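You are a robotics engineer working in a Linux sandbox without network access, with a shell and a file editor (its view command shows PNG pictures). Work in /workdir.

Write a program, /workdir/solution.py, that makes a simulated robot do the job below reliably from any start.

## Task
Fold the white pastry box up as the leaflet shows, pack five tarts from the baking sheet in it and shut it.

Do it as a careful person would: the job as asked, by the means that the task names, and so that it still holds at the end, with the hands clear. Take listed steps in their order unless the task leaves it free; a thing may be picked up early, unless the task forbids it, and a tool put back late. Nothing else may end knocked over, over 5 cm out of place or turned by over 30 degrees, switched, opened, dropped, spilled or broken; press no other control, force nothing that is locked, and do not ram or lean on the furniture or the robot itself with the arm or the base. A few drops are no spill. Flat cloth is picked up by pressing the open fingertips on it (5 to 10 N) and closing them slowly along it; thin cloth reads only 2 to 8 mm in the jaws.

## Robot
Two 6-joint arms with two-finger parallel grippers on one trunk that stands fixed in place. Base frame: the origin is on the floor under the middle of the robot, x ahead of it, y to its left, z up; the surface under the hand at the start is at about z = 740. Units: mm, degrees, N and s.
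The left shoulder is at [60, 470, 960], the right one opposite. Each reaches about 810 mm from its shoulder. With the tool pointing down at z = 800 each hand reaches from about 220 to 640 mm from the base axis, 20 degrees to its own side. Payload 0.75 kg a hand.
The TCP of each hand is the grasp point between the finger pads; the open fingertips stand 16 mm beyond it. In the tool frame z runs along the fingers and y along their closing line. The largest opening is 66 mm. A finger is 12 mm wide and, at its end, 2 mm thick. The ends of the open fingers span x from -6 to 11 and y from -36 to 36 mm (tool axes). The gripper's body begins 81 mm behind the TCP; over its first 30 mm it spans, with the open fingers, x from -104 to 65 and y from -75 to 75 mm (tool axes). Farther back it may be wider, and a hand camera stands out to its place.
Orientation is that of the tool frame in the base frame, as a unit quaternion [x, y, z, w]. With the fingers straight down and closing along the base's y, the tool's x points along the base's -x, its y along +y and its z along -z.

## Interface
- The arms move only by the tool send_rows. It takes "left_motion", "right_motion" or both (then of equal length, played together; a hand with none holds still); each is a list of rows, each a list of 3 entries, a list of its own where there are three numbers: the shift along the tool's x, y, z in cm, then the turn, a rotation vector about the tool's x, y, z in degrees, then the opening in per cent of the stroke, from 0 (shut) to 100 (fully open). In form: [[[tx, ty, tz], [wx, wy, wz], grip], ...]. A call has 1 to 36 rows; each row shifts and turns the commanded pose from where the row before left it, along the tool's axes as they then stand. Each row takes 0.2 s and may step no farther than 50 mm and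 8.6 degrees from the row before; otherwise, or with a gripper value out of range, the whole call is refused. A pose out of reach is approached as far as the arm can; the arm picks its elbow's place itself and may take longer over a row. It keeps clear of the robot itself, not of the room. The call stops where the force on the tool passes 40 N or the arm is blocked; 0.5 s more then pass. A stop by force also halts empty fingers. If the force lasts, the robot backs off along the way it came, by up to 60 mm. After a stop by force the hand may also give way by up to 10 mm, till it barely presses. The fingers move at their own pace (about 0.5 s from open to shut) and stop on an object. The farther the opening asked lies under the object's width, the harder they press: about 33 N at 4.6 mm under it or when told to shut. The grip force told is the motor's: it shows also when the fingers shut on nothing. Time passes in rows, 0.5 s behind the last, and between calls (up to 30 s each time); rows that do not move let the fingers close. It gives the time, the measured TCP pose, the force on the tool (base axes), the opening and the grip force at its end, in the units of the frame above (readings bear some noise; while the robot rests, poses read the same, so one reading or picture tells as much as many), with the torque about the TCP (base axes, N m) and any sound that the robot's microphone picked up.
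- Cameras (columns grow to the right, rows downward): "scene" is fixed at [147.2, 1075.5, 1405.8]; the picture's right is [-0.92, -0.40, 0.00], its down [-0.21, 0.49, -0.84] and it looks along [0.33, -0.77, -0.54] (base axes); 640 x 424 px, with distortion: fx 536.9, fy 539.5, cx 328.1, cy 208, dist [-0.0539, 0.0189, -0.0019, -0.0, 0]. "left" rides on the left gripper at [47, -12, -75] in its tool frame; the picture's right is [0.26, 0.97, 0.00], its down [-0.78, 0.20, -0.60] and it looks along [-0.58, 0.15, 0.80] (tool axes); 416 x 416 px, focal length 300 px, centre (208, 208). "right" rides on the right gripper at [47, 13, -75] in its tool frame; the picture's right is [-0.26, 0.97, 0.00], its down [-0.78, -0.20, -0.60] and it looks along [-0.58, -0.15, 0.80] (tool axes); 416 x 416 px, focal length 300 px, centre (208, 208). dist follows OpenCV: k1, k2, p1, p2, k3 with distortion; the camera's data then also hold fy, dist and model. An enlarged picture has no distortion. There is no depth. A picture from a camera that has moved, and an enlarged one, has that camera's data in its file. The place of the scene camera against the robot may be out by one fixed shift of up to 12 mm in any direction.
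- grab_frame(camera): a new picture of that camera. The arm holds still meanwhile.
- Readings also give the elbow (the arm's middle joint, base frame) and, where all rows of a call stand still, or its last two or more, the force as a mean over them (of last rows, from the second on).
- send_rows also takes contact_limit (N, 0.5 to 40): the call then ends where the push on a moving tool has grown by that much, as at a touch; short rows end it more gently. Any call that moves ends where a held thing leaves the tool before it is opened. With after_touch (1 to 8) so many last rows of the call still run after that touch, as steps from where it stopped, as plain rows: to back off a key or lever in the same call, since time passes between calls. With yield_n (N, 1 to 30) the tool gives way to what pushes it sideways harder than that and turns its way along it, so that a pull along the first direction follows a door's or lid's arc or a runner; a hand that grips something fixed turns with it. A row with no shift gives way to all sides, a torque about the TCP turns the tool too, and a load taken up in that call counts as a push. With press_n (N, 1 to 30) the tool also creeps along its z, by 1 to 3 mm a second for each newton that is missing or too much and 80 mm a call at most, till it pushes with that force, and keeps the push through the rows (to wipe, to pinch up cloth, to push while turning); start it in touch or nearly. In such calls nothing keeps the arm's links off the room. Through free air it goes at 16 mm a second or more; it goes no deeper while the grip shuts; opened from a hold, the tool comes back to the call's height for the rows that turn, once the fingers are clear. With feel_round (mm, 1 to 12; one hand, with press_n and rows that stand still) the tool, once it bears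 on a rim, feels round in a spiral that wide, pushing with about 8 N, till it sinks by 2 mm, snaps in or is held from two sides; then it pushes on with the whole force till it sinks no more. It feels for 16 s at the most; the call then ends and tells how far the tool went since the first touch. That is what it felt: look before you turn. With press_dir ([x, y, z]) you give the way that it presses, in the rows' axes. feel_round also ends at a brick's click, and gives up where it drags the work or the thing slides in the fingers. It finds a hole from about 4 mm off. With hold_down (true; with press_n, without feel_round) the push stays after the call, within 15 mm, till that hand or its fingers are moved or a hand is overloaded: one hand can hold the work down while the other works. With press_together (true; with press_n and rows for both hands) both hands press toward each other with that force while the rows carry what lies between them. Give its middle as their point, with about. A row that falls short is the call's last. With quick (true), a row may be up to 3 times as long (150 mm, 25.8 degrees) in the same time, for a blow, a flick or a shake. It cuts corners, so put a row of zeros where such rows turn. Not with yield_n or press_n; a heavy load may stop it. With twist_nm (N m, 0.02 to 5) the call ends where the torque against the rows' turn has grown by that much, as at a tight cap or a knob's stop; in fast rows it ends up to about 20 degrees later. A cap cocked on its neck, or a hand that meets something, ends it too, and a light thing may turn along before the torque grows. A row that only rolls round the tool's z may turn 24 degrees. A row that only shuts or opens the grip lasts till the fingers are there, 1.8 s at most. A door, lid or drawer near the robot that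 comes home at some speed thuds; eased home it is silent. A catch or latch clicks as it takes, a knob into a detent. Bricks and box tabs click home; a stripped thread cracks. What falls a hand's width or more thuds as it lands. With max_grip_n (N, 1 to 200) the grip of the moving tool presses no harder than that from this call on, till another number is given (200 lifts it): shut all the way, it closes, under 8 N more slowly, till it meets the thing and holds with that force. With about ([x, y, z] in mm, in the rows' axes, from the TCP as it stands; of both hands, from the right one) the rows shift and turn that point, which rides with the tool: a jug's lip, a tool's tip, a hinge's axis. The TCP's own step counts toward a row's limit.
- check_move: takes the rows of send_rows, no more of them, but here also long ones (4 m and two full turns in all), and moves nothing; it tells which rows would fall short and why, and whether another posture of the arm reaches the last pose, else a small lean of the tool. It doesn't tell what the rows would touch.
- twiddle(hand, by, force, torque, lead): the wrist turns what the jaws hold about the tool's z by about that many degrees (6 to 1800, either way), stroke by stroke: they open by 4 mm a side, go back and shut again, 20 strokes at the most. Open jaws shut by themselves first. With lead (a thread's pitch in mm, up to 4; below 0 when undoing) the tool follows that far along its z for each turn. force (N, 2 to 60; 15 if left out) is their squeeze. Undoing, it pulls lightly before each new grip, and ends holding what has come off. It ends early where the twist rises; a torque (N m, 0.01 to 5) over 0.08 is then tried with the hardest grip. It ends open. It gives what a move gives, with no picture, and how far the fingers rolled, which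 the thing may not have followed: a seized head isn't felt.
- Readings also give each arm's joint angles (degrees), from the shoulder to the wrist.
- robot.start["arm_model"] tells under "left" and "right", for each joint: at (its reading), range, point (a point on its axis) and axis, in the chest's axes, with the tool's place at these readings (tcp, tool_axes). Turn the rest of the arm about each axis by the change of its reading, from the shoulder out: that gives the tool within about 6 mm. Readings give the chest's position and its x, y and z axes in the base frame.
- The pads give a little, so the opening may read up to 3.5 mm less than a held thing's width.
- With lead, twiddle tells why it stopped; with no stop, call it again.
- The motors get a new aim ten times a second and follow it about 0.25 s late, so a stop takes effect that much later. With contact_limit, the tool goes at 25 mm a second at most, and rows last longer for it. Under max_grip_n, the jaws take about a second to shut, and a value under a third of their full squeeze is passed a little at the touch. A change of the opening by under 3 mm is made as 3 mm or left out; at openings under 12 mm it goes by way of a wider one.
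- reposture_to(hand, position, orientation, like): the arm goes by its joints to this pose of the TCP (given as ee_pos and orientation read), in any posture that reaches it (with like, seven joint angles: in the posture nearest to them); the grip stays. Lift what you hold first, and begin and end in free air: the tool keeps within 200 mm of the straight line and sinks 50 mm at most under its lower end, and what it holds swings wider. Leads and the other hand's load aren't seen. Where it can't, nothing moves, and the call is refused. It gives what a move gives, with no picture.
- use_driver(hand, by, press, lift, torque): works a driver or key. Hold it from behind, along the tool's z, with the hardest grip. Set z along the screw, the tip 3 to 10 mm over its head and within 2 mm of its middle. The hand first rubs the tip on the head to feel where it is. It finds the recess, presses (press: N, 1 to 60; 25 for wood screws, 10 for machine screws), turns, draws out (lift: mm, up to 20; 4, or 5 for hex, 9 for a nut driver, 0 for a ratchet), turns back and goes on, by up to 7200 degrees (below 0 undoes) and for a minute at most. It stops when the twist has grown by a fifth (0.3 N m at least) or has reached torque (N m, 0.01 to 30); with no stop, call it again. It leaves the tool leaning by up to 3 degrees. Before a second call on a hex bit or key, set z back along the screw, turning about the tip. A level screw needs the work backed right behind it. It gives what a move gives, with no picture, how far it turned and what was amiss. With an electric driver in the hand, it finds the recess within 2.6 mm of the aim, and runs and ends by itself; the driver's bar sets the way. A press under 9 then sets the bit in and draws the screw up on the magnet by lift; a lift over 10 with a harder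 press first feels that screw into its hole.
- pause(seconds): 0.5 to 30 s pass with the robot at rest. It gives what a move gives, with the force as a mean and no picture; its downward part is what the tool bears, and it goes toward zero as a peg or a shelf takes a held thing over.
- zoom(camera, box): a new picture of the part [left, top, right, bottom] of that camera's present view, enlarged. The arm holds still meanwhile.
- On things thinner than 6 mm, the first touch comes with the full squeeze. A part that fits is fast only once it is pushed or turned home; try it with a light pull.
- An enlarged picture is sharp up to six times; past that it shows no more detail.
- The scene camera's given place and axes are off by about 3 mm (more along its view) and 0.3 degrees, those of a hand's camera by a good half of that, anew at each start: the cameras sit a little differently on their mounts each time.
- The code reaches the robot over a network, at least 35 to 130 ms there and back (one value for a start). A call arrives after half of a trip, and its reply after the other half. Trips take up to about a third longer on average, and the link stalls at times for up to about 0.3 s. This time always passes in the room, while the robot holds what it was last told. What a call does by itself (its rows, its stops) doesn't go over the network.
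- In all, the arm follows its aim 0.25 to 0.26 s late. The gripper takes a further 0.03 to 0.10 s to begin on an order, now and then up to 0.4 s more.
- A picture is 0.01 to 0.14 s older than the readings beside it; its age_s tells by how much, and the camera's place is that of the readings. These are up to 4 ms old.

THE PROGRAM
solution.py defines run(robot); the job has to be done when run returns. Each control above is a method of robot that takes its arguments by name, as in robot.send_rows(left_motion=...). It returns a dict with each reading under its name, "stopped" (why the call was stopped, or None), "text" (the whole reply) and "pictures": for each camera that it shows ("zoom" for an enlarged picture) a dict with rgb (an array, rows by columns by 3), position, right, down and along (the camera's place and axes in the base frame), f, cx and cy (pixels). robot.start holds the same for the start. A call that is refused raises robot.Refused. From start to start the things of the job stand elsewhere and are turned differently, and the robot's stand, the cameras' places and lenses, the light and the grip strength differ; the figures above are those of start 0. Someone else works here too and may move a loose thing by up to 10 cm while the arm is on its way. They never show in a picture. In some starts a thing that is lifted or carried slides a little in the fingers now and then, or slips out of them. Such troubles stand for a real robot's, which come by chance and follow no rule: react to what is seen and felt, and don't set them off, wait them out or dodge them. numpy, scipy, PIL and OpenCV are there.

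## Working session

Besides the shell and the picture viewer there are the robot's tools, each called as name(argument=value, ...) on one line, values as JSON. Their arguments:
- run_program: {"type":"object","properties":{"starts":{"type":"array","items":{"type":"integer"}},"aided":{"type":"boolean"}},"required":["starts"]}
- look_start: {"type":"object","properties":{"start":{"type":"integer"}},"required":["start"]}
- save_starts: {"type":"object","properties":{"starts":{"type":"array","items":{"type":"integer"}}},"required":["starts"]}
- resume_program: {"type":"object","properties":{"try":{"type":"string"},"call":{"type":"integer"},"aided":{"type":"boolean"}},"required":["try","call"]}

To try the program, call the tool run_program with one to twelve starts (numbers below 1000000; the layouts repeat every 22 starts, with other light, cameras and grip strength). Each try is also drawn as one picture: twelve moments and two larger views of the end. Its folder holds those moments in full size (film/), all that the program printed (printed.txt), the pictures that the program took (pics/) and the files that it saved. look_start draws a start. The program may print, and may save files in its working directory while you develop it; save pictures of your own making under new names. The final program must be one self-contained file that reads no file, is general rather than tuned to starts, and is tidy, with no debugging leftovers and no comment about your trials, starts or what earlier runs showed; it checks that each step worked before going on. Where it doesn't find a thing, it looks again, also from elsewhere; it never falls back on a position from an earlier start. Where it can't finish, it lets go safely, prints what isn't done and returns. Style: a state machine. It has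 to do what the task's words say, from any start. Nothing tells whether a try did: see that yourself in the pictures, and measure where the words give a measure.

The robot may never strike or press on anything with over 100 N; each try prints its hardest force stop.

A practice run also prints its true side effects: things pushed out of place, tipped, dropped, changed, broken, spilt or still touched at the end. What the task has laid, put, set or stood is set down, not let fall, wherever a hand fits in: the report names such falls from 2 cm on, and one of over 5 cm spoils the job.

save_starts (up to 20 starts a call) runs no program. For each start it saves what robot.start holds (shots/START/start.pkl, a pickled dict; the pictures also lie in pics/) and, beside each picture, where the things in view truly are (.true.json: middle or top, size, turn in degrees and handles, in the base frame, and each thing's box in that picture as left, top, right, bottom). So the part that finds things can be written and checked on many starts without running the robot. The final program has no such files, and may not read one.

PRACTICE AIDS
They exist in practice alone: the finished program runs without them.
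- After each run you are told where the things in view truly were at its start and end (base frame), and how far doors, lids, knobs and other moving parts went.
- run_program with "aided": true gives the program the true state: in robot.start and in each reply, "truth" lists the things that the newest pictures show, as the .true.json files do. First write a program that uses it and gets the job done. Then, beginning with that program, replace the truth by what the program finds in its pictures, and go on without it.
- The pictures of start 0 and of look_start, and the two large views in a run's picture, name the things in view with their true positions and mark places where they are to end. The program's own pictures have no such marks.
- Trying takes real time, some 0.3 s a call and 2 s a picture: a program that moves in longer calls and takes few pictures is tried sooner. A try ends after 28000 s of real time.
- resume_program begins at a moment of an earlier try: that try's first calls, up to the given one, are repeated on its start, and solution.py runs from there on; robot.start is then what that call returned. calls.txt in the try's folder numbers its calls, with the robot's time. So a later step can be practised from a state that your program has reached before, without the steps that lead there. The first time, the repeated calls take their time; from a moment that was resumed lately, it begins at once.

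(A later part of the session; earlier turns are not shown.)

```bash
cd /workdir && ls && ls dev src && wc -l src/* dev/*.py
```

```text
dev
pics
runs
shots
solution.py
src
start0
dev:
a1.py
a2.py
a3.py
a4.py
a5.py
a6.py
cal1.pkl
calib.py
e1.py
e2.py
e3.py
e4.py
geo.py
h.py
k0.py
leaf.png
m0.png
m1.png
mont.py
sheet.py
stitch.py
top.png
top.py
top_raw.png
v.png
v0.py

src:
a_geometry.py
b_vision.py
c_rig.py
  231 src/a_geometry.py
  261 src/b_vision.py
  120 src/c_rig.py
   18 dev/a1.py
   16 dev/a2.py
   31 dev/a3.py
   14 dev/a4.py
   13 dev/a5.py
   11 dev/a6.py
   15 dev/calib.py
   24 dev/e1.py
   22 dev/e2.py
   35 dev/e3.py
   23 dev/e4.py
   16 dev/geo.py
   59 dev/h.py
   71 dev/k0.py
   20 dev/mont.py
   11 dev/sheet.py
   15 dev/stitch.py
   20 dev/top.py
  126 dev/v0.py
 1172 total
```

```bash
cd /workdir && cat src/a_geometry.py src/b_vision.py
```

```text
"""Fold the pastry box, pack five tarts in it and shut it.

Lengths are in mm and crease angles in degrees. The box frame lies in the middle of the floor panel:
u points to the lid, v to the left, w up.
"""
import cv2
import numpy as np
from scipy.spatial.transform import Rotation

TABLE = 740.0
HANDS = ('left', 'right')


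# ---------------------------------------------------------------- geometry

def rot(vector):
    return Rotation.from_rotvec(vector).as_matrix()


def rotvec(matrix):
    return Rotation.from_matrix(matrix).as_rotvec()


def rx(degrees):
    return rot([np.radians(degrees), 0, 0])


def ry(degrees):
    return rot([0, np.radians(degrees), 0])


def rz(degrees):
    return rot([0, 0, np.radians(degrees)])


def pose(place=(0, 0, 0), turn=np.eye(3)):
    T = np.eye(4)
    T[:3, :3], T[:3, 3] = turn, place
    return T


def inv(T):
    return pose(-T[:3, :3].T @ T[:3, 3], T[:3, :3].T)


def apply(T, points):
    return np.asarray(points, float) @ T[:3, :3].T + T[:3, 3]


def from_twist(x):
    return pose(x[:3], rot(x[3:6]))


def to_twist(T):
    return np.r_[T[:3, 3], rotvec(T[:3, :3])]


def from_axes(place, x, y, z):
    return pose(place, Rotation.from_matrix(np.array([x, y, z], float).T).as_matrix())


def tool(yaw=0, lean=0, toward=0):
    """Fingers down and turned by yaw, then leaning so that they point toward the given bearing."""
    return rz(toward) @ ry(-lean) @ rz(yaw - toward) @ np.diag([-1.0, 1, -1])


def between(A, B, mm, degrees, least=1):
    """Even steps from pose A (left out) to pose B."""
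    shift, turn = B[:3, 3] - A[:3, 3], rotvec(A[:3, :3].T @ B[:3, :3])
    n = int(np.ceil(max(1, least, np.linalg.norm(shift) / mm, np.degrees(np.linalg.norm(turn)) / degrees)))
    return [pose(A[:3, 3] + shift * k / n, A[:3, :3] @ rot(turn * k / n)) for k in range(1, n + 1)]


class Kinematics:
    """One arm's joints, as its motors read them."""
    JOINTS = [0, 1, 3, 4, 5, 6]

    def __init__(self, model, chest):
        self.home = np.radians(model['at'])[self.JOINTS]
        self.limits = np.radians(model['range'])[self.JOINTS]
        self.points = np.array(model['point'])[self.JOINTS] + chest
        axes = np.array(model['axis'])[self.JOINTS]
        self.axes = axes / np.linalg.norm(axes, axis=1)[:, None]
        self.tcp = from_axes(np.array(model['tcp']) + chest, *model['tool_axes'])

    def chain(self, q):
        """The tool's pose, with each joint's place and axis."""
        T, points, axes = np.eye(4), [], []
        for point, axis, R in zip(self.points, self.axes, rot(self.axes * (q - self.home)[:, None])):
            points.append(apply(T, point))
            axes.append(T[:3, :3] @ axis)
            T = T @ pose(point - R @ point, R)
        return T @ self.tcp, np.array(points), np.array(axes)

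    def forward(self, q):
        return self.chain(q)[0]

    def jacobian(self, q):
        T, points, axes = self.chain(q)
        return T, np.vstack([np.cross(axes, T[:3, 3] - points).T, axes.T])

    def inverse(self, goal, q):
        """The joint angles nearest to q that reach the goal, and by how much they miss it."""
        weight = np.array([1, 1, 1, 200, 200, 200.0])
        for _ in range(30):
            T, J = self.jacobian(q)
            miss = np.r_[goal[:3, 3] - T[:3, 3], rotvec(goal[:3, :3] @ T[:3, :3].T)] * weight
            if np.linalg.norm(miss) < 0.03:
                break
            J = J * weight[:, None]
            step = np.linalg.solve(J.T @ J + 25 * np.eye(6), J.T @ miss)
            q = np.clip(q + step * min(1, 0.4 / np.abs(step).max()), *self.limits.T)
        return q, np.linalg.norm(miss)


# ---------------------------------------------------------------- the blank

def mirrored(outline):
    return [(u, -v) for u, v in outline[::-1]]


def whole(half):
    return half + mirrored(half)


HALF_CARD = 1.5
SIDE = [(71, 99), (71, 144), (-71, 144), (-71, 99)]
FRONT_EAR = [(-71, 102.3), (-71, 142.4), (-109.5, 142.4), (-129.3, 132.4), (-129.3, 102.3)]
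BACK_EAR = [(71, 142.4), (71, 102.3), (123.5, 102.3), (123.5, 132.4), (103.5, 142.4)]
WING = [(250.2, 94.5), (236.4, 131.2), (166.7, 131.2), (152, 124), (140.5, 116.5), (132.4, 109), (127.5, 101),
        (125.7, 94.5)]
INNER = [(-126, 96.5), (-168.8, 93.7), (-168.8, 71.5), (-171.8, 70), (-171.8, 38.7), (-168.8, 37)]
SLOT = [(-69.5, 36.3), (-69.5, 72.8), (-65, 72.8), (-65, 36.3)]
# name: the panel it hangs on, a point of its crease, the crease's axis, its outline in the flat blank
PANELS = {
    'floor': (None, (0, 0), (1, 0), whole([(74, 99), (-74, 99)])),
    'sideL': ('floor', (0, 99), (1, 0), SIDE),
    'sideR': ('floor', (0, -99), (-1, 0), mirrored(SIDE)),
    'earFL': ('sideL', (-71, 0), (0, 1), FRONT_EAR),
    'earFR': ('sideR', (-71, 0), (0, 1), mirrored(FRONT_EAR)),
    'earBL': ('sideL', (71, 0), (0, -1), BACK_EAR),
    'earBR': ('sideR', (71, 0), (0, -1), mirrored(BACK_EAR)),
    'front': ('floor', (-74, 0), (0, 1), whole([(-74, 100.5), (-119, 100.5)])),
    'top': ('front', (-119, 0), (0, 1), whole([(-119, 96.5), (-126, 96.5)])),
    'inner': ('top', (-126, 0), (0, 1), whole(INNER)),
    'back': ('floor', (74, 0), (0, -1), whole([(119.5, 99.2), (74, 99.2)])),
    'lid': ('back', (119.5, 0), (0, -1), whole([(257, 94.5), (119.5, 94.5)])),
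    'flap': ('lid', (257, 0), (0, -1), whole([(294.2, 77.6), (257, 89)])),
    'wingL': ('lid', (0, 94.5), (1, 0), WING),
    'wingR': ('lid', (0, -94.5), (-1, 0), mirrored(WING)),
}
INDEX = {name: i for i, name in enumerate(PANELS)}
PARENT = [INDEX.get(panel[0], -1) for panel in PANELS.values()]
PIVOTS = np.array([panel[1] + (0,) for panel in PANELS.values()], float)
AXES = np.array([panel[2] + (0,) for panel in PANELS.values()], float)
MASK_ORIGIN = (180, 150)


def blank_tables():
    """Which creases carry each panel, each panel's mask, and samples of all outlines.

    A sample holds its panel, its place, its tangent, its outward normal and the panel across a crease (or -1).
    """
    carried = np.zeros((len(PANELS), len(PANELS)), bool)
    masks = np.zeros((len(PANELS), 300, 480), np.uint8)
    for i, panel in enumerate(PANELS.values()):
        cv2.fillPoly(masks[i], [np.int32((np.array(panel[3]) + MASK_ORIGIN) * 16)], 1, shift=4)
        if i:
            carried[i] = carried[PARENT[i]]
            carried[i, i] = True
    samples = []
    for i, panel in enumerate(PANELS.values()):
        joined = [j for j in range(len(PANELS)) if PARENT[j] == i or PARENT[i] == j]
        for loop in [panel[3]] + ([] if i else [SLOT, mirrored(SLOT)]):
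            for a, b in zip(np.array(loop, float), np.roll(loop, -1, 0)):
                length = np.linalg.norm(b - a)
                tangent, count = (b - a) / length, int(length / 4)
                outward = np.array([tangent[1], -tangent[0]])
                for k in range(count):
                    place = a + (b - a) * (k + 0.5) / count
                    col, row = np.round(place + 1.2 * outward + MASK_ORIGIN).astype(int)
                    across = [j for j in joined if masks[j, row, col]] + [-1]
                    samples.append([i, *place, *tangent, *outward, across[0]])
    return carried, masks, np.array(samples)


CARRIED, MASKS, SAMPLES = blank_tables()


def panel_frames(angles):
    """Each panel's move from the flat blank to its folded place, in the box frame."""
    turns = rot(AXES * np.radians(angles)[:, None])
    frames = [np.eye(4)]
    for i in range(1, len(PANELS)):
        frames.append(frames[PARENT[i]] @ pose(PIVOTS[i] - turns[i] @ PIVOTS[i], turns[i]))
    return np.array(frames)


def hidden(frames, eye, points, owners):
    """Which points some panel other than their own hides from the eye."""
    result = np.zeros(len(points), bool)
    for i, frame in enumerate(frames):
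        local, e = apply(inv(frame), points), apply(inv(frame), eye)
        for w in (-1.2, 1.2):
            t = (w - local[:, 2]) / (e[2] - local[:, 2] + 1e-9)
            hit = local[:, :2] + t[:, None] * (e[:2] - local[:, :2]) + MASK_ORIGIN
            near = (t > 0.006) & (t < 1) & (owners != i) & (hit > 0).all(1) & (hit < (479, 299)).all(1)
            col, row = np.round(hit[near]).astype(int).T
            result[near] |= MASKS[i, row, col] > 0
    return result


def visible_edges(angles, eye):
    """Outline samples that the eye sees: panel, place, tangent, outward normal, and whether the edge is cut."""
    frames = panel_frames(angles)
    panel, across = SAMPLES[:, 0].astype(int), SAMPLES[:, 7].astype(int)
    height = np.einsum('ki,ki->k', frames[:, :3, 2], eye - frames[:, :3, 3])
    face = np.sign(height)
    crease, bend = across >= 0, angles[np.maximum(panel, across)]
    shared = crease & (face[panel] == face[across])
    inset = shared * face[panel] * HALF_CARD * np.tan(np.radians(np.clip(bend, -90, 90)) / 2)
    flat = np.c_[SAMPLES[:, 1:3] - SAMPLES[:, 5:7] * inset[:, None], face[panel] * HALF_CARD]
    R = frames[panel, :3, :3]
    points = np.einsum('nij,nj->ni', R, flat) + frames[panel, :3, 3]
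    keep = ~crease | ((np.abs(bend) > 35) & (~shared | (panel > across)))
    keep &= np.abs(height[panel]) > 0.1 * np.linalg.norm(eye - points, axis=1)
    keep[keep] = ~hidden(frames, eye, points[keep], panel[keep])
    tangent = np.einsum('nij,nj->ni', R[:, :, :2], SAMPLES[:, 3:5])
    outward = np.einsum('nij,nj->ni', R[:, :, :2], SAMPLES[:, 5:7])
    return panel[keep], points[keep], tangent[keep], outward[keep], ~crease[keep]


# ---------------------------------------------------------------- pictures

def sample(image, pixels):
    pixels = pixels.astype(np.float32)
    return cv2.remap(image, pixels[..., 0], pixels[..., 1], cv2.INTER_LINEAR, borderMode=cv2.BORDER_REPLICATE)


class View:
    """A picture, with the measures that tell how well a model's edges lie on it."""

    def __init__(self, camera, picture):
        self.camera, self.rgb = camera, picture['rgb']
        self.told = from_axes(picture['position'], picture['right'], picture['down'], picture['along'])
        self.focal = np.array([picture['f'], picture.get('fy', picture['f'])])
        self.centre = np.array([picture['cx'], picture['cy']]) - 0.5
        self.size = np.array(self.rgb.shape[1::-1])
        if 'dist' in picture:
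            K = np.array([[self.focal[0], 0, self.centre[0]], [0, self.focal[1], self.centre[1]], [0, 0, 1]])
            self.rgb = cv2.undistort(self.rgb, K, np.array(picture['dist'], float))
        self.light = cv2.GaussianBlur(self.rgb[..., 0].astype(np.float32) + 12, (0, 0), 0.7)
        smooth = cv2.GaussianBlur(np.log(self.light), (0, 0), 2.0)
        slope = np.dstack([cv2.Sobel(smooth, cv2.CV_32F, 1, 0), cv2.Sobel(smooth, cv2.CV_32F, 0, 1)]) / 8
        self.slope = slope / np.maximum(np.linalg.norm(slope, axis=2, keepdims=True), 0.03)
        self.slope[[0, -1]] = self.slope[:, [0, -1]] = 0

    def pixels(self, points):
        return points[..., :2] / np.maximum(points[..., 2:], 1) * self.focal + self.centre

    def inside(self, points, margin=3):
        pixels = self.pixels(points)
        return (points[..., 2] > 25) & (pixels > margin).all(-1) & (pixels < self.size - 1 - margin).all(-1)

    def normals(self, points, tangent, outward):
        pixels = self.pixels(points)
        along, out = self.pixels(points + tangent) - pixels, self.pixels(points + outward) - pixels
        normal = along[..., ::-1] * (1, -1) / (np.linalg.norm(along, axis=-1, keepdims=True) + 1e-9)
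        return normal * np.sign((normal * out).sum(-1, keepdims=True))

    def edges(self, box, angles):
        """The model's edge samples in the picture, for the box's pose in the camera's frame."""
        panel, points, tangent, outward, cut = visible_edges(angles, inv(box)[:3, 3])
        points, tangent, outward = apply(box, points), tangent @ box[:3, :3].T, outward @ box[:3, :3].T
        keep = self.inside(points)
        return panel[keep], points[keep], tangent[keep], outward[keep], cut[keep]

    def support(self, points, tangent, outward):
        """From 0 to 1 for each sample: how plainly the picture turns darker outward there."""
        fall = -(sample(self.slope, self.pixels(points)) * self.normals(points, tangent, outward)).sum(-1)
        return np.clip(fall, 0, 1) ** 4

    def best_move(self, box, angles, moves):
        """The one of these moves (in the camera's frame) that lays the cut edges best on the picture."""
        _, points, tangent, outward, cut = self.edges(box, angles)
        pick = np.nonzero(cut)[0][::max(1, cut.sum() // 150)]
        if not len(pick):
            return np.eye(4)
        R = moves[:, :3, :3].transpose(0, 2, 1)
        score = self.support(points[pick] @ R + moves[:, None, :3, 3], tangent[pick] @ R, outward[pick] @ R)
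        return moves[score.sum(1).argmax()]

    def offsets(self, pixels, normal, cut, reach):
        """How far along each normal the picture's edge lies, and how much that counts."""
        steps = np.arange(-reach - 1, reach + 1.01, 0.5)
        line = pixels[:, None] + steps[:, None] * normal[:, None]
        profile = sum(sample(self.light, line + k * normal[:, None, ::-1] * (1, -1)) for k in (-1.5, 0, 1.5))
        fall = (profile[:, :-2] - profile[:, 2:]) / profile.max(1, keepdims=True)
        fall, steps = np.where(cut[:, None], fall, np.abs(fall)), steps[2:-2]
        before, here, after = fall[:, :-2], fall[:, 1:-1], fall[:, 2:]
        merit = ((here >= before) & (here > after)) * np.minimum(here, 0.12) * np.exp(-0.7 * (steps / reach) ** 2)
        best = np.arange(len(pixels)), merit.argmax(1)
        a, b, c = before[best], here[best], after[best]
        offset = steps[best[1]] + np.clip(0.25 * (a - c) / np.minimum(a - 2 * b + c, -1e-6), -0.5, 0.5)
        return offset, np.clip((b - 0.015) / 0.06, 0, 1) * (merit[best] > 0) * np.where(cut, 1, 0.3)

    def fit(self, box, angles, prior_box, prior_angles, prior_information):
        """Pull the model's edges onto the picture's. Gives pose, angles, their information and the matches."""
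        for reach in (9, 6, 6, 4, 3, 3, 2.5):
            panel, points, tangent, outward, cut = self.edges(box, angles)
            if len(panel) < 10:
                return None
            normal = self.normals(points, tangent, outward)
            offset, weight = self.offsets(self.pixels(points), normal, cut, reach)
            pull = normal * self.focal / points[:, 2:]
            pull = np.c_[pull, -(pull * points[:, :2]).sum(1) / points[:, 2]]
            frames = box @ panel_frames(angles)
            axes = np.einsum('kij,kj->ki', frames[:, :3, :3], AXES)
            pivots = np.einsum('kij,kj->ki', frames[:, :3, :3], PIVOTS) + frames[:, :3, 3]
            swing = np.einsum('ni,nki->nk', pull, np.cross(axes, points[:, None] - pivots)) * CARRIED[panel]
            J = np.c_[pull, np.cross(points, pull), np.radians(swing)]
            strayed = np.r_[to_twist(box @ inv(prior_box)), angles - prior_angles]
            step = np.zeros(J.shape[1])
            for k in (2, 4, 6, 8):
                trust = J.T * weight / (1 + ((offset - J @ step) / max(0.6, reach / k)) ** 2) ** 2
                step = np.linalg.solve(trust @ J + prior_information, trust @ offset - prior_information @ strayed)
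            box, angles = from_twist(step) @ box, angles + step[6:]
        matched = (np.abs(offset - J @ step) < 1.2) & (weight > 0.2)
        return Fit(box, angles, trust @ J, panel, self.pixels(points), matched)

    def from_above(self, camera, height, low, high, cell):
        """The picture laid on a level plane (rows along y, columns along x), and where it has data."""
        x, y = np.meshgrid(np.arange(low[0], high[0], cell), np.arange(low[1], high[1], cell))
        points = apply(inv(camera), np.dstack([x, y, np.full(x.shape, height)]))
        return sample(self.rgb, self.pixels(points)).astype(np.float32), self.inside(points)


class Fit:
    def __init__(self, box, angles, information, panel, pixels, matched):
        self.box, self.angles, self.information = box, angles, information
        self.panel, self.pixels, self.matched = panel, pixels, matched

    def count(self, name):
        return int(self.matched[self.panel == INDEX[name]].sum())


def find_blank(view, camera):
    """The flat blank's x, y and heading anywhere on the table, with the share of its outline that shows."""
    low, high, cell, radius = np.array([-150, -650]), np.array([1050, 950]), 4.0, 80
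    top, seen = view.from_above(camera, TABLE + 2 * HALF_CARD, low, high, cell)
    top = cv2.GaussianBlur(top, (0, 0), 0.8) + 8
    greenness = np.log(top[..., 1] ** 2 / (top[..., 0] * top[..., 2]))
    green = (seen & (greenness > 0.3)).astype(np.float32)
    pale = (seen & (greenness < 0.3) & (top[..., 0] > 1.3 * np.median(top[..., 0][green > 0]))).astype(np.float32)
    shape = MASKS.max(0)
    best = (-np.inf,)
    for heading in range(-180, 180, 3):
        A = rz(heading)[:2, :2] / cell
        body = cv2.warpAffine(shape, np.c_[A, radius - A @ MASK_ORIGIN], (2 * radius + 1,) * 2)
        near = np.ones((7, 7), np.uint8)
        inner, outer = np.float32(body - cv2.erode(body, near)), np.float32(cv2.dilate(body, near) - body)
        score = cv2.filter2D(pale - green, -1, inner - outer + 0.15 * body, borderType=cv2.BORDER_CONSTANT)
        score /= (inner + outer + 0.15 * body).sum()
        row, col = np.unravel_index(score.argmax(), score.shape)
        best = max(best, (float(score[row, col]), low[0] + col * cell, low[1] + row * cell, heading))
    return best[1:], best[0]


# ---------------------------------------------------------------- what is known

class Belief:
    """A Kalman filter over the errors of arms and cameras, the box's pose and its creases' angles."""
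    OFFSETS = {'left': slice(0, 6), 'right': slice(15, 21)}
    BASE = {'left': slice(6, 9), 'right': slice(21, 24)}
    MOUNT = {'left': slice(9, 15), 'right': slice(24, 30), 'scene': slice(30, 36)}
    BOX, ANGLES = slice(36, 42), slice(42, 42 + len(PANELS))
    VIEW_NOISE = np.r_[[0.3] * 3, np.radians([0.07] * 3), [0.3] * len(PANELS)]

    def __init__(self, start):
        chest = np.array(start['chest position'])
        self.arms = {hand: Kinematics(start['arm_model'][hand], chest) for hand in HANDS}
        self.mounts = {hand: inv(self.arms[hand].tcp) @ View(hand, start['pictures'][hand]).told for hand in HANDS}
        arm = np.r_[np.radians([1, 1, 1, 2, 3, 3]), [4] * 3, [1.7] * 3, np.radians([0.2] * 3)]
        spread = np.r_[arm, arm, [8] * 3, np.radians([0.35] * 3), 1, 1, 0.05, 0.01, 0.01, 1, [0.01] * len(PANELS)]
        self.x, self.P = np.zeros(len(spread)), np.diag(spread ** 2)
        self.x[self.BOX][2] = TABLE + HALF_CARD

    def tool_pose(self, hand, q, x=None):
        x = self.x if x is None else x
        return pose(x[self.BASE[hand]]) @ self.arms[hand].forward(q + x[self.OFFSETS[hand]])

    def joints_for(self, hand, goal, near):
        offsets = self.x[self.OFFSETS[hand]]
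        q, miss = self.arms[hand].inverse(pose(-self.x[self.BASE[hand]]) @ goal, near + offsets)
        return q - offsets, miss

    def camera_pose(self, view, q, x=None):
        x = self.x if x is None else x
        mounted = view.told if q is None else self.tool_pose(view.camera, q, x) @ self.mounts[view.camera]
        return mounted @ from_twist(x[self.MOUNT[view.camera]])

    def box_pose(self, x=None):
        b = (self.x if x is None else x)[self.BOX]
        return pose(b[:3], rz(b[5]) @ ry(b[4]) @ rx(b[3]))

    @property
    def angles(self):
        return self.x[self.ANGLES]

    def angle(self, name):
        return self.angles[INDEX[name]]

    def _reset(self, i, value, spread):
        self.x[i], self.P[i], self.P[:, i] = value, 0, 0
        self.P[i, i] = spread ** 2

    def expect_box(self, x, y, heading, mm, degrees):
        for k, value, spread in ((0, x, mm), (1, y, mm), (5, heading, degrees)):
            self._reset(self.BOX.start + k, value, spread)

    def doubt_box(self, mm, degrees):
        for k, spread in ((0, mm), (1, mm), (5, degrees)):
            self.P[self.BOX.start + k, self.BOX.start + k] += spread ** 2

    def expect_angle(self, name, value, spread):
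        self._reset(self.ANGLES.start + INDEX[name], value, spread)

    def _seen_box(self, view, q, x):
        return inv(self.camera_pose(view, q, x)) @ self.box_pose(x)

    def _sensitivity(self, view, q, x):
        back = inv(self._seen_box(view, q, x))
        H = np.zeros((6 + len(PANELS), len(x)))
        H[6:, self.ANGLES] = np.eye(len(PANELS))
        for i, nudge in enumerate(np.eye(len(x))[:self.ANGLES.start] * 1e-5):
            H[:6, i] = to_twist(self._seen_box(view, q, x + nudge) @ back) / 1e-5
        return H

    def _search_turn(self, view, box, span):
        steps = np.arange(-span, span + 0.01, 0.7)
        turns = rot(np.radians([(a, b, c) for a in steps for b in steps for c in steps[::3]]))
        wrist = np.array([0, 0, -60.0])
        moves = np.array([pose(wrist - R @ wrist, R) for R in turns])
        return view.best_move(box, self.angles, moves) @ box

    def _search_place(self, view, box, mm, degrees):
        cell = max(1.5, mm / 14)
        shifts, turns = np.arange(-mm, mm + 0.01, cell), np.arange(-degrees, degrees + 0.01, cell / 2)
        moves = np.array([pose(turn=rz(turn)) for turn in turns])[:, None].repeat(len(shifts) ** 2, 1)
        moves[:, :, :2, 3] = np.dstack(np.meshgrid(shifts, shifts)).reshape(-1, 2)
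        return view.best_move(box, self.angles, box @ moves.reshape(-1, 4, 4) @ inv(box)) @ box

    def _search_angle(self, view, box, angles, i, span):
        best = (0, angles[i])
        for value in self.angles[i] + np.arange(-span, span + 0.01, 2.0):
            trial = angles.copy()
            trial[i] = value
            panel, points, tangent, outward, cut = view.edges(box, trial)
            own = cut & CARRIED[panel, i]
            if own.sum() > 3:
                support = view.support(points[None, own], tangent[None, own], outward[None, own])
                best = max(best, ((support - 0.15).sum() - ((value - self.angles[i]) / span) ** 2, value))
        angles[i] = best[1]

    def measure(self, view, q):
        """Fit the box to a picture, searching first along whatever is in doubt."""
        prior = self._seen_box(view, q, self.x)
        H = self._sensitivity(view, q, self.x)
        S = H @ self.P @ H.T + np.diag(self.VIEW_NOISE ** 2)
        spread = np.sqrt(np.diag(self.P))
        box, angles = prior, self.angles.copy()
        tilt = np.degrees(np.sqrt(np.diag(H[3:6, :36] @ self.P[:36, :36] @ H[3:6, :36].T))).max()
        if tilt > 1.2:
            box = self._search_turn(view, box, 8.4)
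        elif spread[self.BOX][:2].max() > 3.5:
            box = self._search_place(view, box, 2 * spread[self.BOX][:2].max(), 2 * spread[self.BOX][5])
        for i in np.nonzero(spread[self.ANGLES] > 4)[0]:
            self._search_angle(view, box, angles, i, 2 * spread[self.ANGLES][i])
        return view.fit(box, angles, prior, self.angles.copy(), np.linalg.inv(S))

    def absorb(self, view, q, fit):
        """Take a fit into the filter."""
        x = self.x
        for _ in range(2):
            H = self._sensitivity(view, q, x)
            S = H @ self.P @ H.T + np.diag(self.VIEW_NOISE ** 2)
            gain = self.P @ H.T @ np.linalg.inv(S)
            surprise = np.r_[to_twist(fit.box @ inv(self._seen_box(view, q, x))), fit.angles - x[self.ANGLES]]
            x = self.x + gain @ (surprise + H @ (x - self.x))
        P = self.P - gain @ (S - np.linalg.inv(np.linalg.inv(S) + fit.information)) @ gain.T
        self.x, self.P = x, (P + P.T) / 2
```

```bash
cd /workdir && cat src/c_rig.py dev/h.py dev/calib.py dev/e4.py dev/sheet.py
```

```text
# ---------------------------------------------------------------- moving and looking

FULL_GAP = 66.0
TIP_X, TIP_Z = 2.0, 16.0


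class Trouble(Exception):
    """A step cannot go on as planned."""


class Arm:
    """What one arm was last told, and where its motors stand."""
    SAG = np.radians([0, -0.3, 0.05, 0, -0.1, 0])
    DRAG = np.radians([0.2, 0.72, 0.35, 0.3, 0.3, 0.25])
    STIFFNESS = 1000 * np.array([45, 265, 227, 15, 37, 15.0])

    def __init__(self, kinematics):
        self.kinematics = kinematics
        self.q, self.goal, self.led = (kinematics.home.copy() for _ in range(3))
        self.aim, self.slack, self.push = kinematics.tcp, np.zeros(6), np.zeros(3)
        self.opening = self.gap = FULL_GAP

    def row_to(self, q, push, opening):
        """The row that brings the soft joints to q against their friction while the fingertips push so hard."""
        T, J = self.kinematics.jacobian(q)
        led = q + J.T @ np.r_[push, np.cross(TIP_Z * T[:3, 2], push)] / self.STIFFNESS
        self.slack = np.clip(self.slack + (led - self.led) / np.radians(0.12), -1, 1)
        aim = self.kinematics.forward(led + self.SAG + self.slack * self.DRAG)
        step = to_twist(inv(self.aim) @ aim)
        self.goal, self.led, self.aim, self.push, self.opening = q, led, aim, push, opening
        return [(step[:3] / 10).tolist(), np.degrees(step[3:]).tolist(), float(100 * opening / FULL_GAP)]


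class Stop:
    """A point of a hand's way: the tool's pose, the force that it exerts there and its opening."""

    def __init__(self, place, push=(0, 0, 0), opening=None):
        self.place, self.push, self.opening = place, np.array(push, float), opening


class Rig:
    """The robot, moved in true poses: the belief's calibration turns them into the motors' terms."""

    def __init__(self, robot):
        self.robot, self.belief = robot, Belief(robot.start)
        self.arms = {hand: Arm(self.belief.arms[hand]) for hand in HANDS}
        self.reply = robot.start

    def read(self, reply):
        self.reply = reply
        for hand, arm in self.arms.items():
            told = pose(reply[hand + '_ee_pos'], Rotation.from_quat(reply[hand + '_orientation']).as_matrix())
            near = np.radians(reply[hand + '_joint angles'])[Kinematics.JOINTS]
            arm.q, arm.gap = arm.kinematics.inverse(told, near)[0], reply[hand + '_finger_gap']

    def at(self, hand):
        return self.belief.tool_pose(hand, self.arms[hand].q)

    def bound_for(self, hand):
        return self.belief.tool_pose(hand, self.arms[hand].goal)

    def plan(self, hand, stops, mm=30, degrees=6):
        """Joint angles, push and opening for each row of the way through these stops."""
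        arm = self.arms[hand]
        rows, q, last = [], arm.goal, Stop(self.bound_for(hand), arm.push, arm.opening)
        for stop in stops:
            stop = stop if isinstance(stop, Stop) else Stop(stop)
            stop = Stop(stop.place, stop.push, last.opening if stop.opening is None else stop.opening)
            steps = between(last.place, stop.place, mm, degrees, np.linalg.norm(stop.push - last.push) / 1.5)
            for k, step in enumerate(steps, 1):
                q, miss = self.belief.joints_for(hand, step, q)
                if miss > 2:
                    raise Trouble(f'the {hand} hand does not reach {step[:3, 3].round()}')
                share = k / len(steps)
                rows.append((q, last.push + share * (stop.push - last.push),
                             last.opening + share * (stop.opening - last.opening)))
            last = stop
        return rows

    def play(self, plans, **options):
        """Play the hands' plans together; a shorter one waits at its end."""
        length = max(map(len, plans.values())) + 1
        for first in range(0, length, 36):
            motions = {hand + '_motion': [self.arms[hand].row_to(*rows[min(k, len(rows) - 1)])
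                                          for k in range(first, min(first + 36, length))]
                       for hand, rows in plans.items()}
            self.read(self.robot.send_rows(**motions, **options))
            if self.reply['stopped']:
                raise Trouble(f"a move was stopped: {self.reply['stopped']}")

    def move(self, hand, *stops, mm=30, degrees=6, **options):
        self.play({hand: self.plan(hand, stops, mm, degrees)}, **options)

    def grip(self, hand, opening, **options):
        arm = self.arms[hand]
        self.play({hand: [(arm.goal, arm.push, opening)]}, **options)

    def view(self, camera):
        view = View(camera, self.robot.grab_frame(camera=camera)['pictures'][camera])
        if camera not in HANDS:
            return view, None
        arm = self.arms[camera]
        return view, arm.kinematics.inverse(view.told @ inv(self.belief.mounts[camera]), arm.q)[0]

    def look(self, camera):
        """Take a picture and learn from it. Gives the fit, or None where the box was not made out."""
        view, q = self.view(camera)
        fit = self.belief.measure(view, q)
        if fit is None or fit.matched.sum() < max(25, 0.3 * len(fit.matched)):
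            return None
        self.belief.absorb(view, q, fit)
        return fit

    def viewpoint(self, hand, turn, target, distance):
        """The tool pose from which the hand's camera has the target over the fingertips."""
        mount = self.belief.mounts[hand]
        ray = mount[:3, :3] @ np.array([0, -0.2, 1])
        return pose(target - turn @ (mount[:3, 3] + distance * ray / np.linalg.norm(ray)), turn)


# ---- dev harness
import pickle, time, os, glob, traceback
np.set_printoptions(precision=1,suppress=True,linewidth=220)
def log(*a):
    with open('log.txt','a') as f: print(*a,file=f)
class Counted:
    def __init__(s,r): s.r=r; s.n=0; s.start=r.start; s.Refused=r.Refused; s.truth={}
    def __getattr__(s,k):
        def f(**kw):
            out=getattr(s.r,k)(**kw); s.n+=1
            if out.get('pictures') and 'truth' in out: s.truth=out['truth']
            snd=[l for l in out.get('text','').split('\n') if not l.startswith(('left_','right_','clock','chest','taken')) and 'allow a turn' not in l]
            if snd and k not in('zoom','grab_frame'): log('   >>',s.n,snd)
            return out
        return f
def tstr(g):
    o=[]
    for t in g.robot.truth:
        n=t['name'].replace('white pastry box','').strip()
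        if not n: o.append(f"box{t['centre']},{t['yaw']+90},tilt{t['tilt']}")
        elif 'now' in t and abs(t['now'])>.6: o.append(f"{n}={t['now']:.0f}")
    return ' '.join(o)
def bstr(g):
    b=g.belief
    return f"box{b.x[b.BOX][[0,1,5]]} "+' '.join(f'{n}={b.angle(n):.0f}' for n in PANELS if abs(b.angle(n))>.6)
_measure=Belief.measure; NPIC=[0]
def measure(s,view,q):
    f=_measure(s,view,q); NPIC[0]+=1
    im=cv2.resize(view.rgb,None,fx=1.5,fy=1.5)
    if f:
        for p,ok in zip(f.pixels,f.matched): cv2.circle(im,tuple(int(v) for v in (p+.5)*1.5),1,(0,0,255) if ok else (255,0,0),-1)
    cv2.imwrite(f'fit{NPIC[0]:03d}_{view.camera}.jpg',im[...,::-1])
    return f
Belief.measure=measure
def mark(g,name):
    r=g.robot; g.robot=None; rep=g.reply; g.reply=None
    pickle.dump({k:(v.__dict__ if k=='belief' else v) for k,v in g.__dict__.items()}|{'n':r.n},open(f'mark_{name}.pkl','wb')) if 0 else None
    b=g.belief
    pickle.dump(dict(n=r.n,x=b.x,P=b.P,mounts=b.mounts,kin={h:k.__dict__ for h,k in b.arms.items()},arms={h:{k:v for k,v in a.__dict__.items() if k!='kinematics'} for h,a in g.arms.items()},extra={k:v for k,v in g.__dict__.items() if k not in('robot','belief','arms','reply')}),open(f'mark_{name}.pkl','wb'))
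    g.robot=r; g.reply=rep; log(f'MARK {name} call {r.n} clock {rep["clock"]}')
def restore(robot,run,name):
    d=pickle.load(open(glob.glob(f'/workdir/runs/{run}*/mark_{name}.pkl')[0],'rb'))
    g=Rig.__new__(Rig); g.robot=Counted(robot); g.robot.n=d['n']; g.reply=robot.start; b=g.belief=Belief.__new__(Belief)
    b.x,b.P,b.mounts,b.arms=d['x'],d['P'],d['mounts'],{}; g.arms={}
    for h in HANDS:
        k=b.arms[h]=Kinematics.__new__(Kinematics); k.__dict__=d['kin'][h]; g.arms[h]=Arm(k); g.arms[h].__dict__.update(d['arms'][h])
    g.__dict__.update(d['extra'])
    return g
def snap(g,pt=(0,0,0),w=60,tag=''):
    v=View('scene',SCENE[0]) if SCENE else g.view('scene')[0]
    c=v.pixels(apply(inv(g.belief.camera_pose(v,None))@g.belief.box_pose(),pt)); c=np.clip(c,(w,w*.66),(640-w,424-w*.66))
    p=g.robot.zoom(camera='scene',box=[int(c[0]-w),int(c[1]-w*.66),int(c[0]+w),int(c[1]+w*.66)])['pictures']['zoom']
    im=(255*(p['rgb']/255)**.7).astype(np.uint8); NPIC[0]+=1; cv2.putText(im,f'{NPIC[0]} {tag}',(5,20),0,.6,(255,255,0),2)
    cv2.imwrite(f'snap{NPIC[0]:03d}.jpg',im[...,::-1]); log('  snap',NPIC[0],tag,tstr(g))
SCENE=[]
def state(g,h,tag='',off=(TIP_X,0,TIP_Z)):
    Bi=inv(g.belief.box_pose())
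    log(tag,h,'goal',apply(Bi@g.bound_for(h),off),'at',apply(Bi@g.at(h),off),'lag',np.degrees(g.arms[h].goal-g.arms[h].q),'F',np.array(g.reply.get(h+'_mean force',g.reply[h+'_wrist_force'])),'gap',g.arms[h].gap,'n',g.robot.n)
def calib(g):
    b=g.belief; v=View('scene',g.robot.start['pictures']['scene']); p,sc=find_blank(v,v.told)
    b.expect_box(*p,8,3); b.absorb(v,None,b.measure(v,None))
    v=View('left',g.robot.start['pictures']['left']); b.absorb(v,g.arms['left'].q,b.measure(v,g.arms['left'].q))
    park={'left':pose([300,400,980],tool(-20)),'right':pose([330,-250,980],tool(20))}
    g.move('right',park['right'])
    for h,views in (('left',[(-20,0,0,(0,0),300),(-100,15,-100,(0,-60),230),(20,20,180,(-40,40),220),(-60,10,-60,(120,-40),230),(-130,25,-20,(-20,-20),250),(-30,0,0,(-40,-50),170)]),
                    ('right',[(70,10,80,(0,-40),300),(20,10,90,(60,-80),220),(130,20,90,(-30,-60),230),(60,0,0,(-40,-90),180),(90,30,70,(0,0),260),(0,20,120,(20,-80),220)])):
        for yaw,lean,tw,t,d in views:
            T=g.viewpoint(h,tool(yaw,lean,tw),apply(b.box_pose(),(*t,0)),d)
            try: g.move(h,T)
            except Trouble as e: log(e); continue
            f=g.look(h); log(h,T[:3,3],'err',g.at(h)[:3,3]-T[:3,3],f and (f.matched.sum(),len(f.matched)),np.degrees(b.x[b.OFFSETS[h]]),b.x[b.BASE[h]],b.x[b.MOUNT[h]][:3],bstr(g))
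        g.move(h,park[h])
    log(tstr(g))
def cs(a): return np.cos(np.radians(a)),np.sin(np.radians(a))
def run(robot):
    g=restore(robot,'009','cal'); b=g.belief
    for a in g.arms.values(): a.led=a.goal.copy(); a.push=np.zeros(3)
    def tip(p,R,y=0,F=(0,0,0),o=None):
        B=b.box_pose(); return Stop(B@pose(np.array(p)-R@np.array([TIP_X,y,TIP_Z]),R),B[:3,:3]@np.array(F,float),o)
    R=tool(90,25,90)
    g.move('right',tip((0,-60,80),R),tip((0,-60,15),R)); state(g,'right')
    g.move('right',tip((0,-60,3.5),R),tip((0,-60,3.5),R,F=(0,0,-10)),mm=4); state(g,'right')
    snap(g,(0,-50,0)); mark(g,'hold')
    R=tool(0,50,-90); o=(TIP_X,34,TIP_Z)
    g.move('left',tip((0,150,80),R,34),tip((0,150,15),R,34));  state(g,'left','',o)
    g.move('left',tip((0,150,-1),R,34),tip((0,150,-1),R,34,(0,0,-2)),mm=3); state(g,'left','',o)
    g.move('left',tip((0,145,-1),R,34,(0,-3,-2)),mm=2); state(g,'left','',o)
    g.move('left',tip((0,145,-1),R,34,(0,-3,0)),mm=2); state(g,'left','',o)
    def arc(a,r,f=0): c,s=cs(a); return tip((0,99+r*c,r*s),R,34,(0,-f*c,-f*s))
    g.move('left',*[arc(a,46,3) for a in range(3,56,4)],mm=4); state(g,'left','',o); snap(g,(0,120,0),tag='55')
    g.move('left',arc(55,58),tip((0,165,30),R,34),tip((0,160,5),R,34),mm=8); snap(g,(0,120,0),tag='free')
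    for top in (90,120,135):
        g.move('left',tip((0,135,7),R,34),*[arc(a-5,30) for a in range(30,top+1,5)],mm=6); state(g,'left',top,o); snap(g,(0,120,0),tag=top)
        g.move('left',*[arc(a,30) for a in range(top,25,-10)],tip((0,150,10),R,34),mm=8); snap(g,(0,120,0),tag='free')
        if top==90: mark(g,'w60')
    g.robot.pause(seconds=15); snap(g,(0,120,0),tag='later'); mark(g,'w')
import sys,glob,cv2,numpy as np
# sheet.py run pattern cols width [indices]
d=sorted(glob.glob(f'runs/{sys.argv[1]}*'))[-1]; fs=sorted(glob.glob(f'{d}/{sys.argv[2]}*.jpg'),key=lambda f:int(''.join(c for c in f.split('/')[-1] if c.isdigit()))); c=int(sys.argv[3]); w=int(sys.argv[4])
if len(sys.argv)>5:
    keep=[int(x) for x in sys.argv[5:]]; fs=[f for f in fs if int(''.join(c for c in f.split('/')[-1] if c.isdigit())) in keep]
ims=[cv2.imread(f) for f in fs]; ims=[cv2.resize(i,(w,int(i.shape[0]*w/i.shape[1])),interpolation=cv2.INTER_AREA) for i in ims]; h=max(i.shape[0] for i in ims)
W=np.zeros((h*((len(ims)+c-1)//c),w*c,3),np.uint8)
for k,(i,f) in enumerate(zip(ims,fs)):
    if 'fit' in f.split('/')[-1]: cv2.putText(i,f.split('/')[-1][3:-4],(5,15),0,.5,(0,255,255),1)
    W[k//c*h:k//c*h+i.shape[0],k%c*w:k%c*w+w]=i
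cv2.imwrite('dev/v.png',W)
```

```bash
cd /workdir && ls runs && cat runs/010*/log.txt && python dev/sheet.py 010 snap 3 500
```

```text
002_start0
003_start5
004_start1
005_start1
006_start1
007_start1
008_start2
009_start12
010_start12
 right goal [ -0. -60.  15.] at [ -0.9 -59.7  13. ] lag [-0.1 -0.5  0.6  0.1 -0.5  0.1] F [-0.9 -2.4  3.5] gap 66.0 n 28
 right goal [ -0.  -60.    3.5] at [ -0.4 -60.8   3. ] lag [-0.3 -0.4  1.   1.7 -1.1 -1.6] F [ 1.6  2.9 15.5] gap 65.8 n 29
  snap 1  box[340.0, 174.0, 741.0],6.0,tilt0
MARK hold call 31 clock 60.8
 left goal [ -0. 150.  15.] at [  2.8 147.6  16.9] lag [-0.3  0.1  0.2 -0.7 -0.2 -0. ] F [-2.2 -0.5  3.7] gap 66.0 n 32
 left goal [ -0. 150.  -1.] at [  1.5 148.3  -1.3] lag [-0.3 -0.2  0.2 -0.5  0.   0.1] F [-2.3  1.   3.7] gap 65.3 n 33
 left goal [ -0. 145.  -1.] at [ -0.  142.1  -0.5] lag [-0.4 -0.1  0.1 -0.4 -0.2 -0.4] F [-3.5  6.3  1.6] gap 66.0 n 34
 left goal [ -0. 145.  -1.] at [  1.  141.8   0. ] lag [-0.4 -0.1  0.1 -0.8 -0.3 -0.2] F [-0.3  6.6 -6. ] gap 66.0 n 35
 left goal [ -0.  125.4  37.7] at [ -3.1 121.6  38.9] lag [-1.2  0.5 -0.1  0.2  0.5 -0.6] F [-2.   0.7 -4.9] gap 66.0 n 36
  snap 2 55 box[340.0, 173.0, 741.0],5.0,tilt0
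  snap 3 free box[340.0, 173.0, 741.0],5.0,tilt0
90 left goal [ -0.  101.6  29.9] at [ 1.6 99.1 32.8] lag [-0.5  0.6  0.  -0.6  0.3 -0.2] F [-0.4  1.  -6.5] gap 66.0 n 42
  snap 4 90 box[340.0, 173.0, 741.0],5.0,tilt0
  snap 5 free box[340.0, 173.0, 741.0],5.0,tilt0
MARK w60 call 47 clock 84.4
120 left goal [-0.  86.3 27.2] at [ 0.1 83.8 28.9] lag [-0.4  0.2 -0.1 -0.9 -0.   0.3] F [-5.4  1.   3.2] gap 66.0 n 48
  snap 6 120 box[340.0, 173.0, 741.0],5.0,tilt0
  snap 7 free box[340.0, 173.0, 741.0],5.0,tilt0
135 left goal [-0.  79.7 23. ] at [-1.1 77.5 24.5] lag [-0.5  0.3 -0.1 -0.4  0.1 -0. ] F [-4.6  1.6  4.1] gap 66.0 n 54
  snap 8 135 box[340.0, 173.0, 741.0],5.0,tilt0
  snap 9 free box[340.0, 173.0, 741.0],5.0,tilt0
  snap 10 later box[340.0, 173.0, 741.0],5.0,tilt0
MARK w call 62 clock 104.1
```

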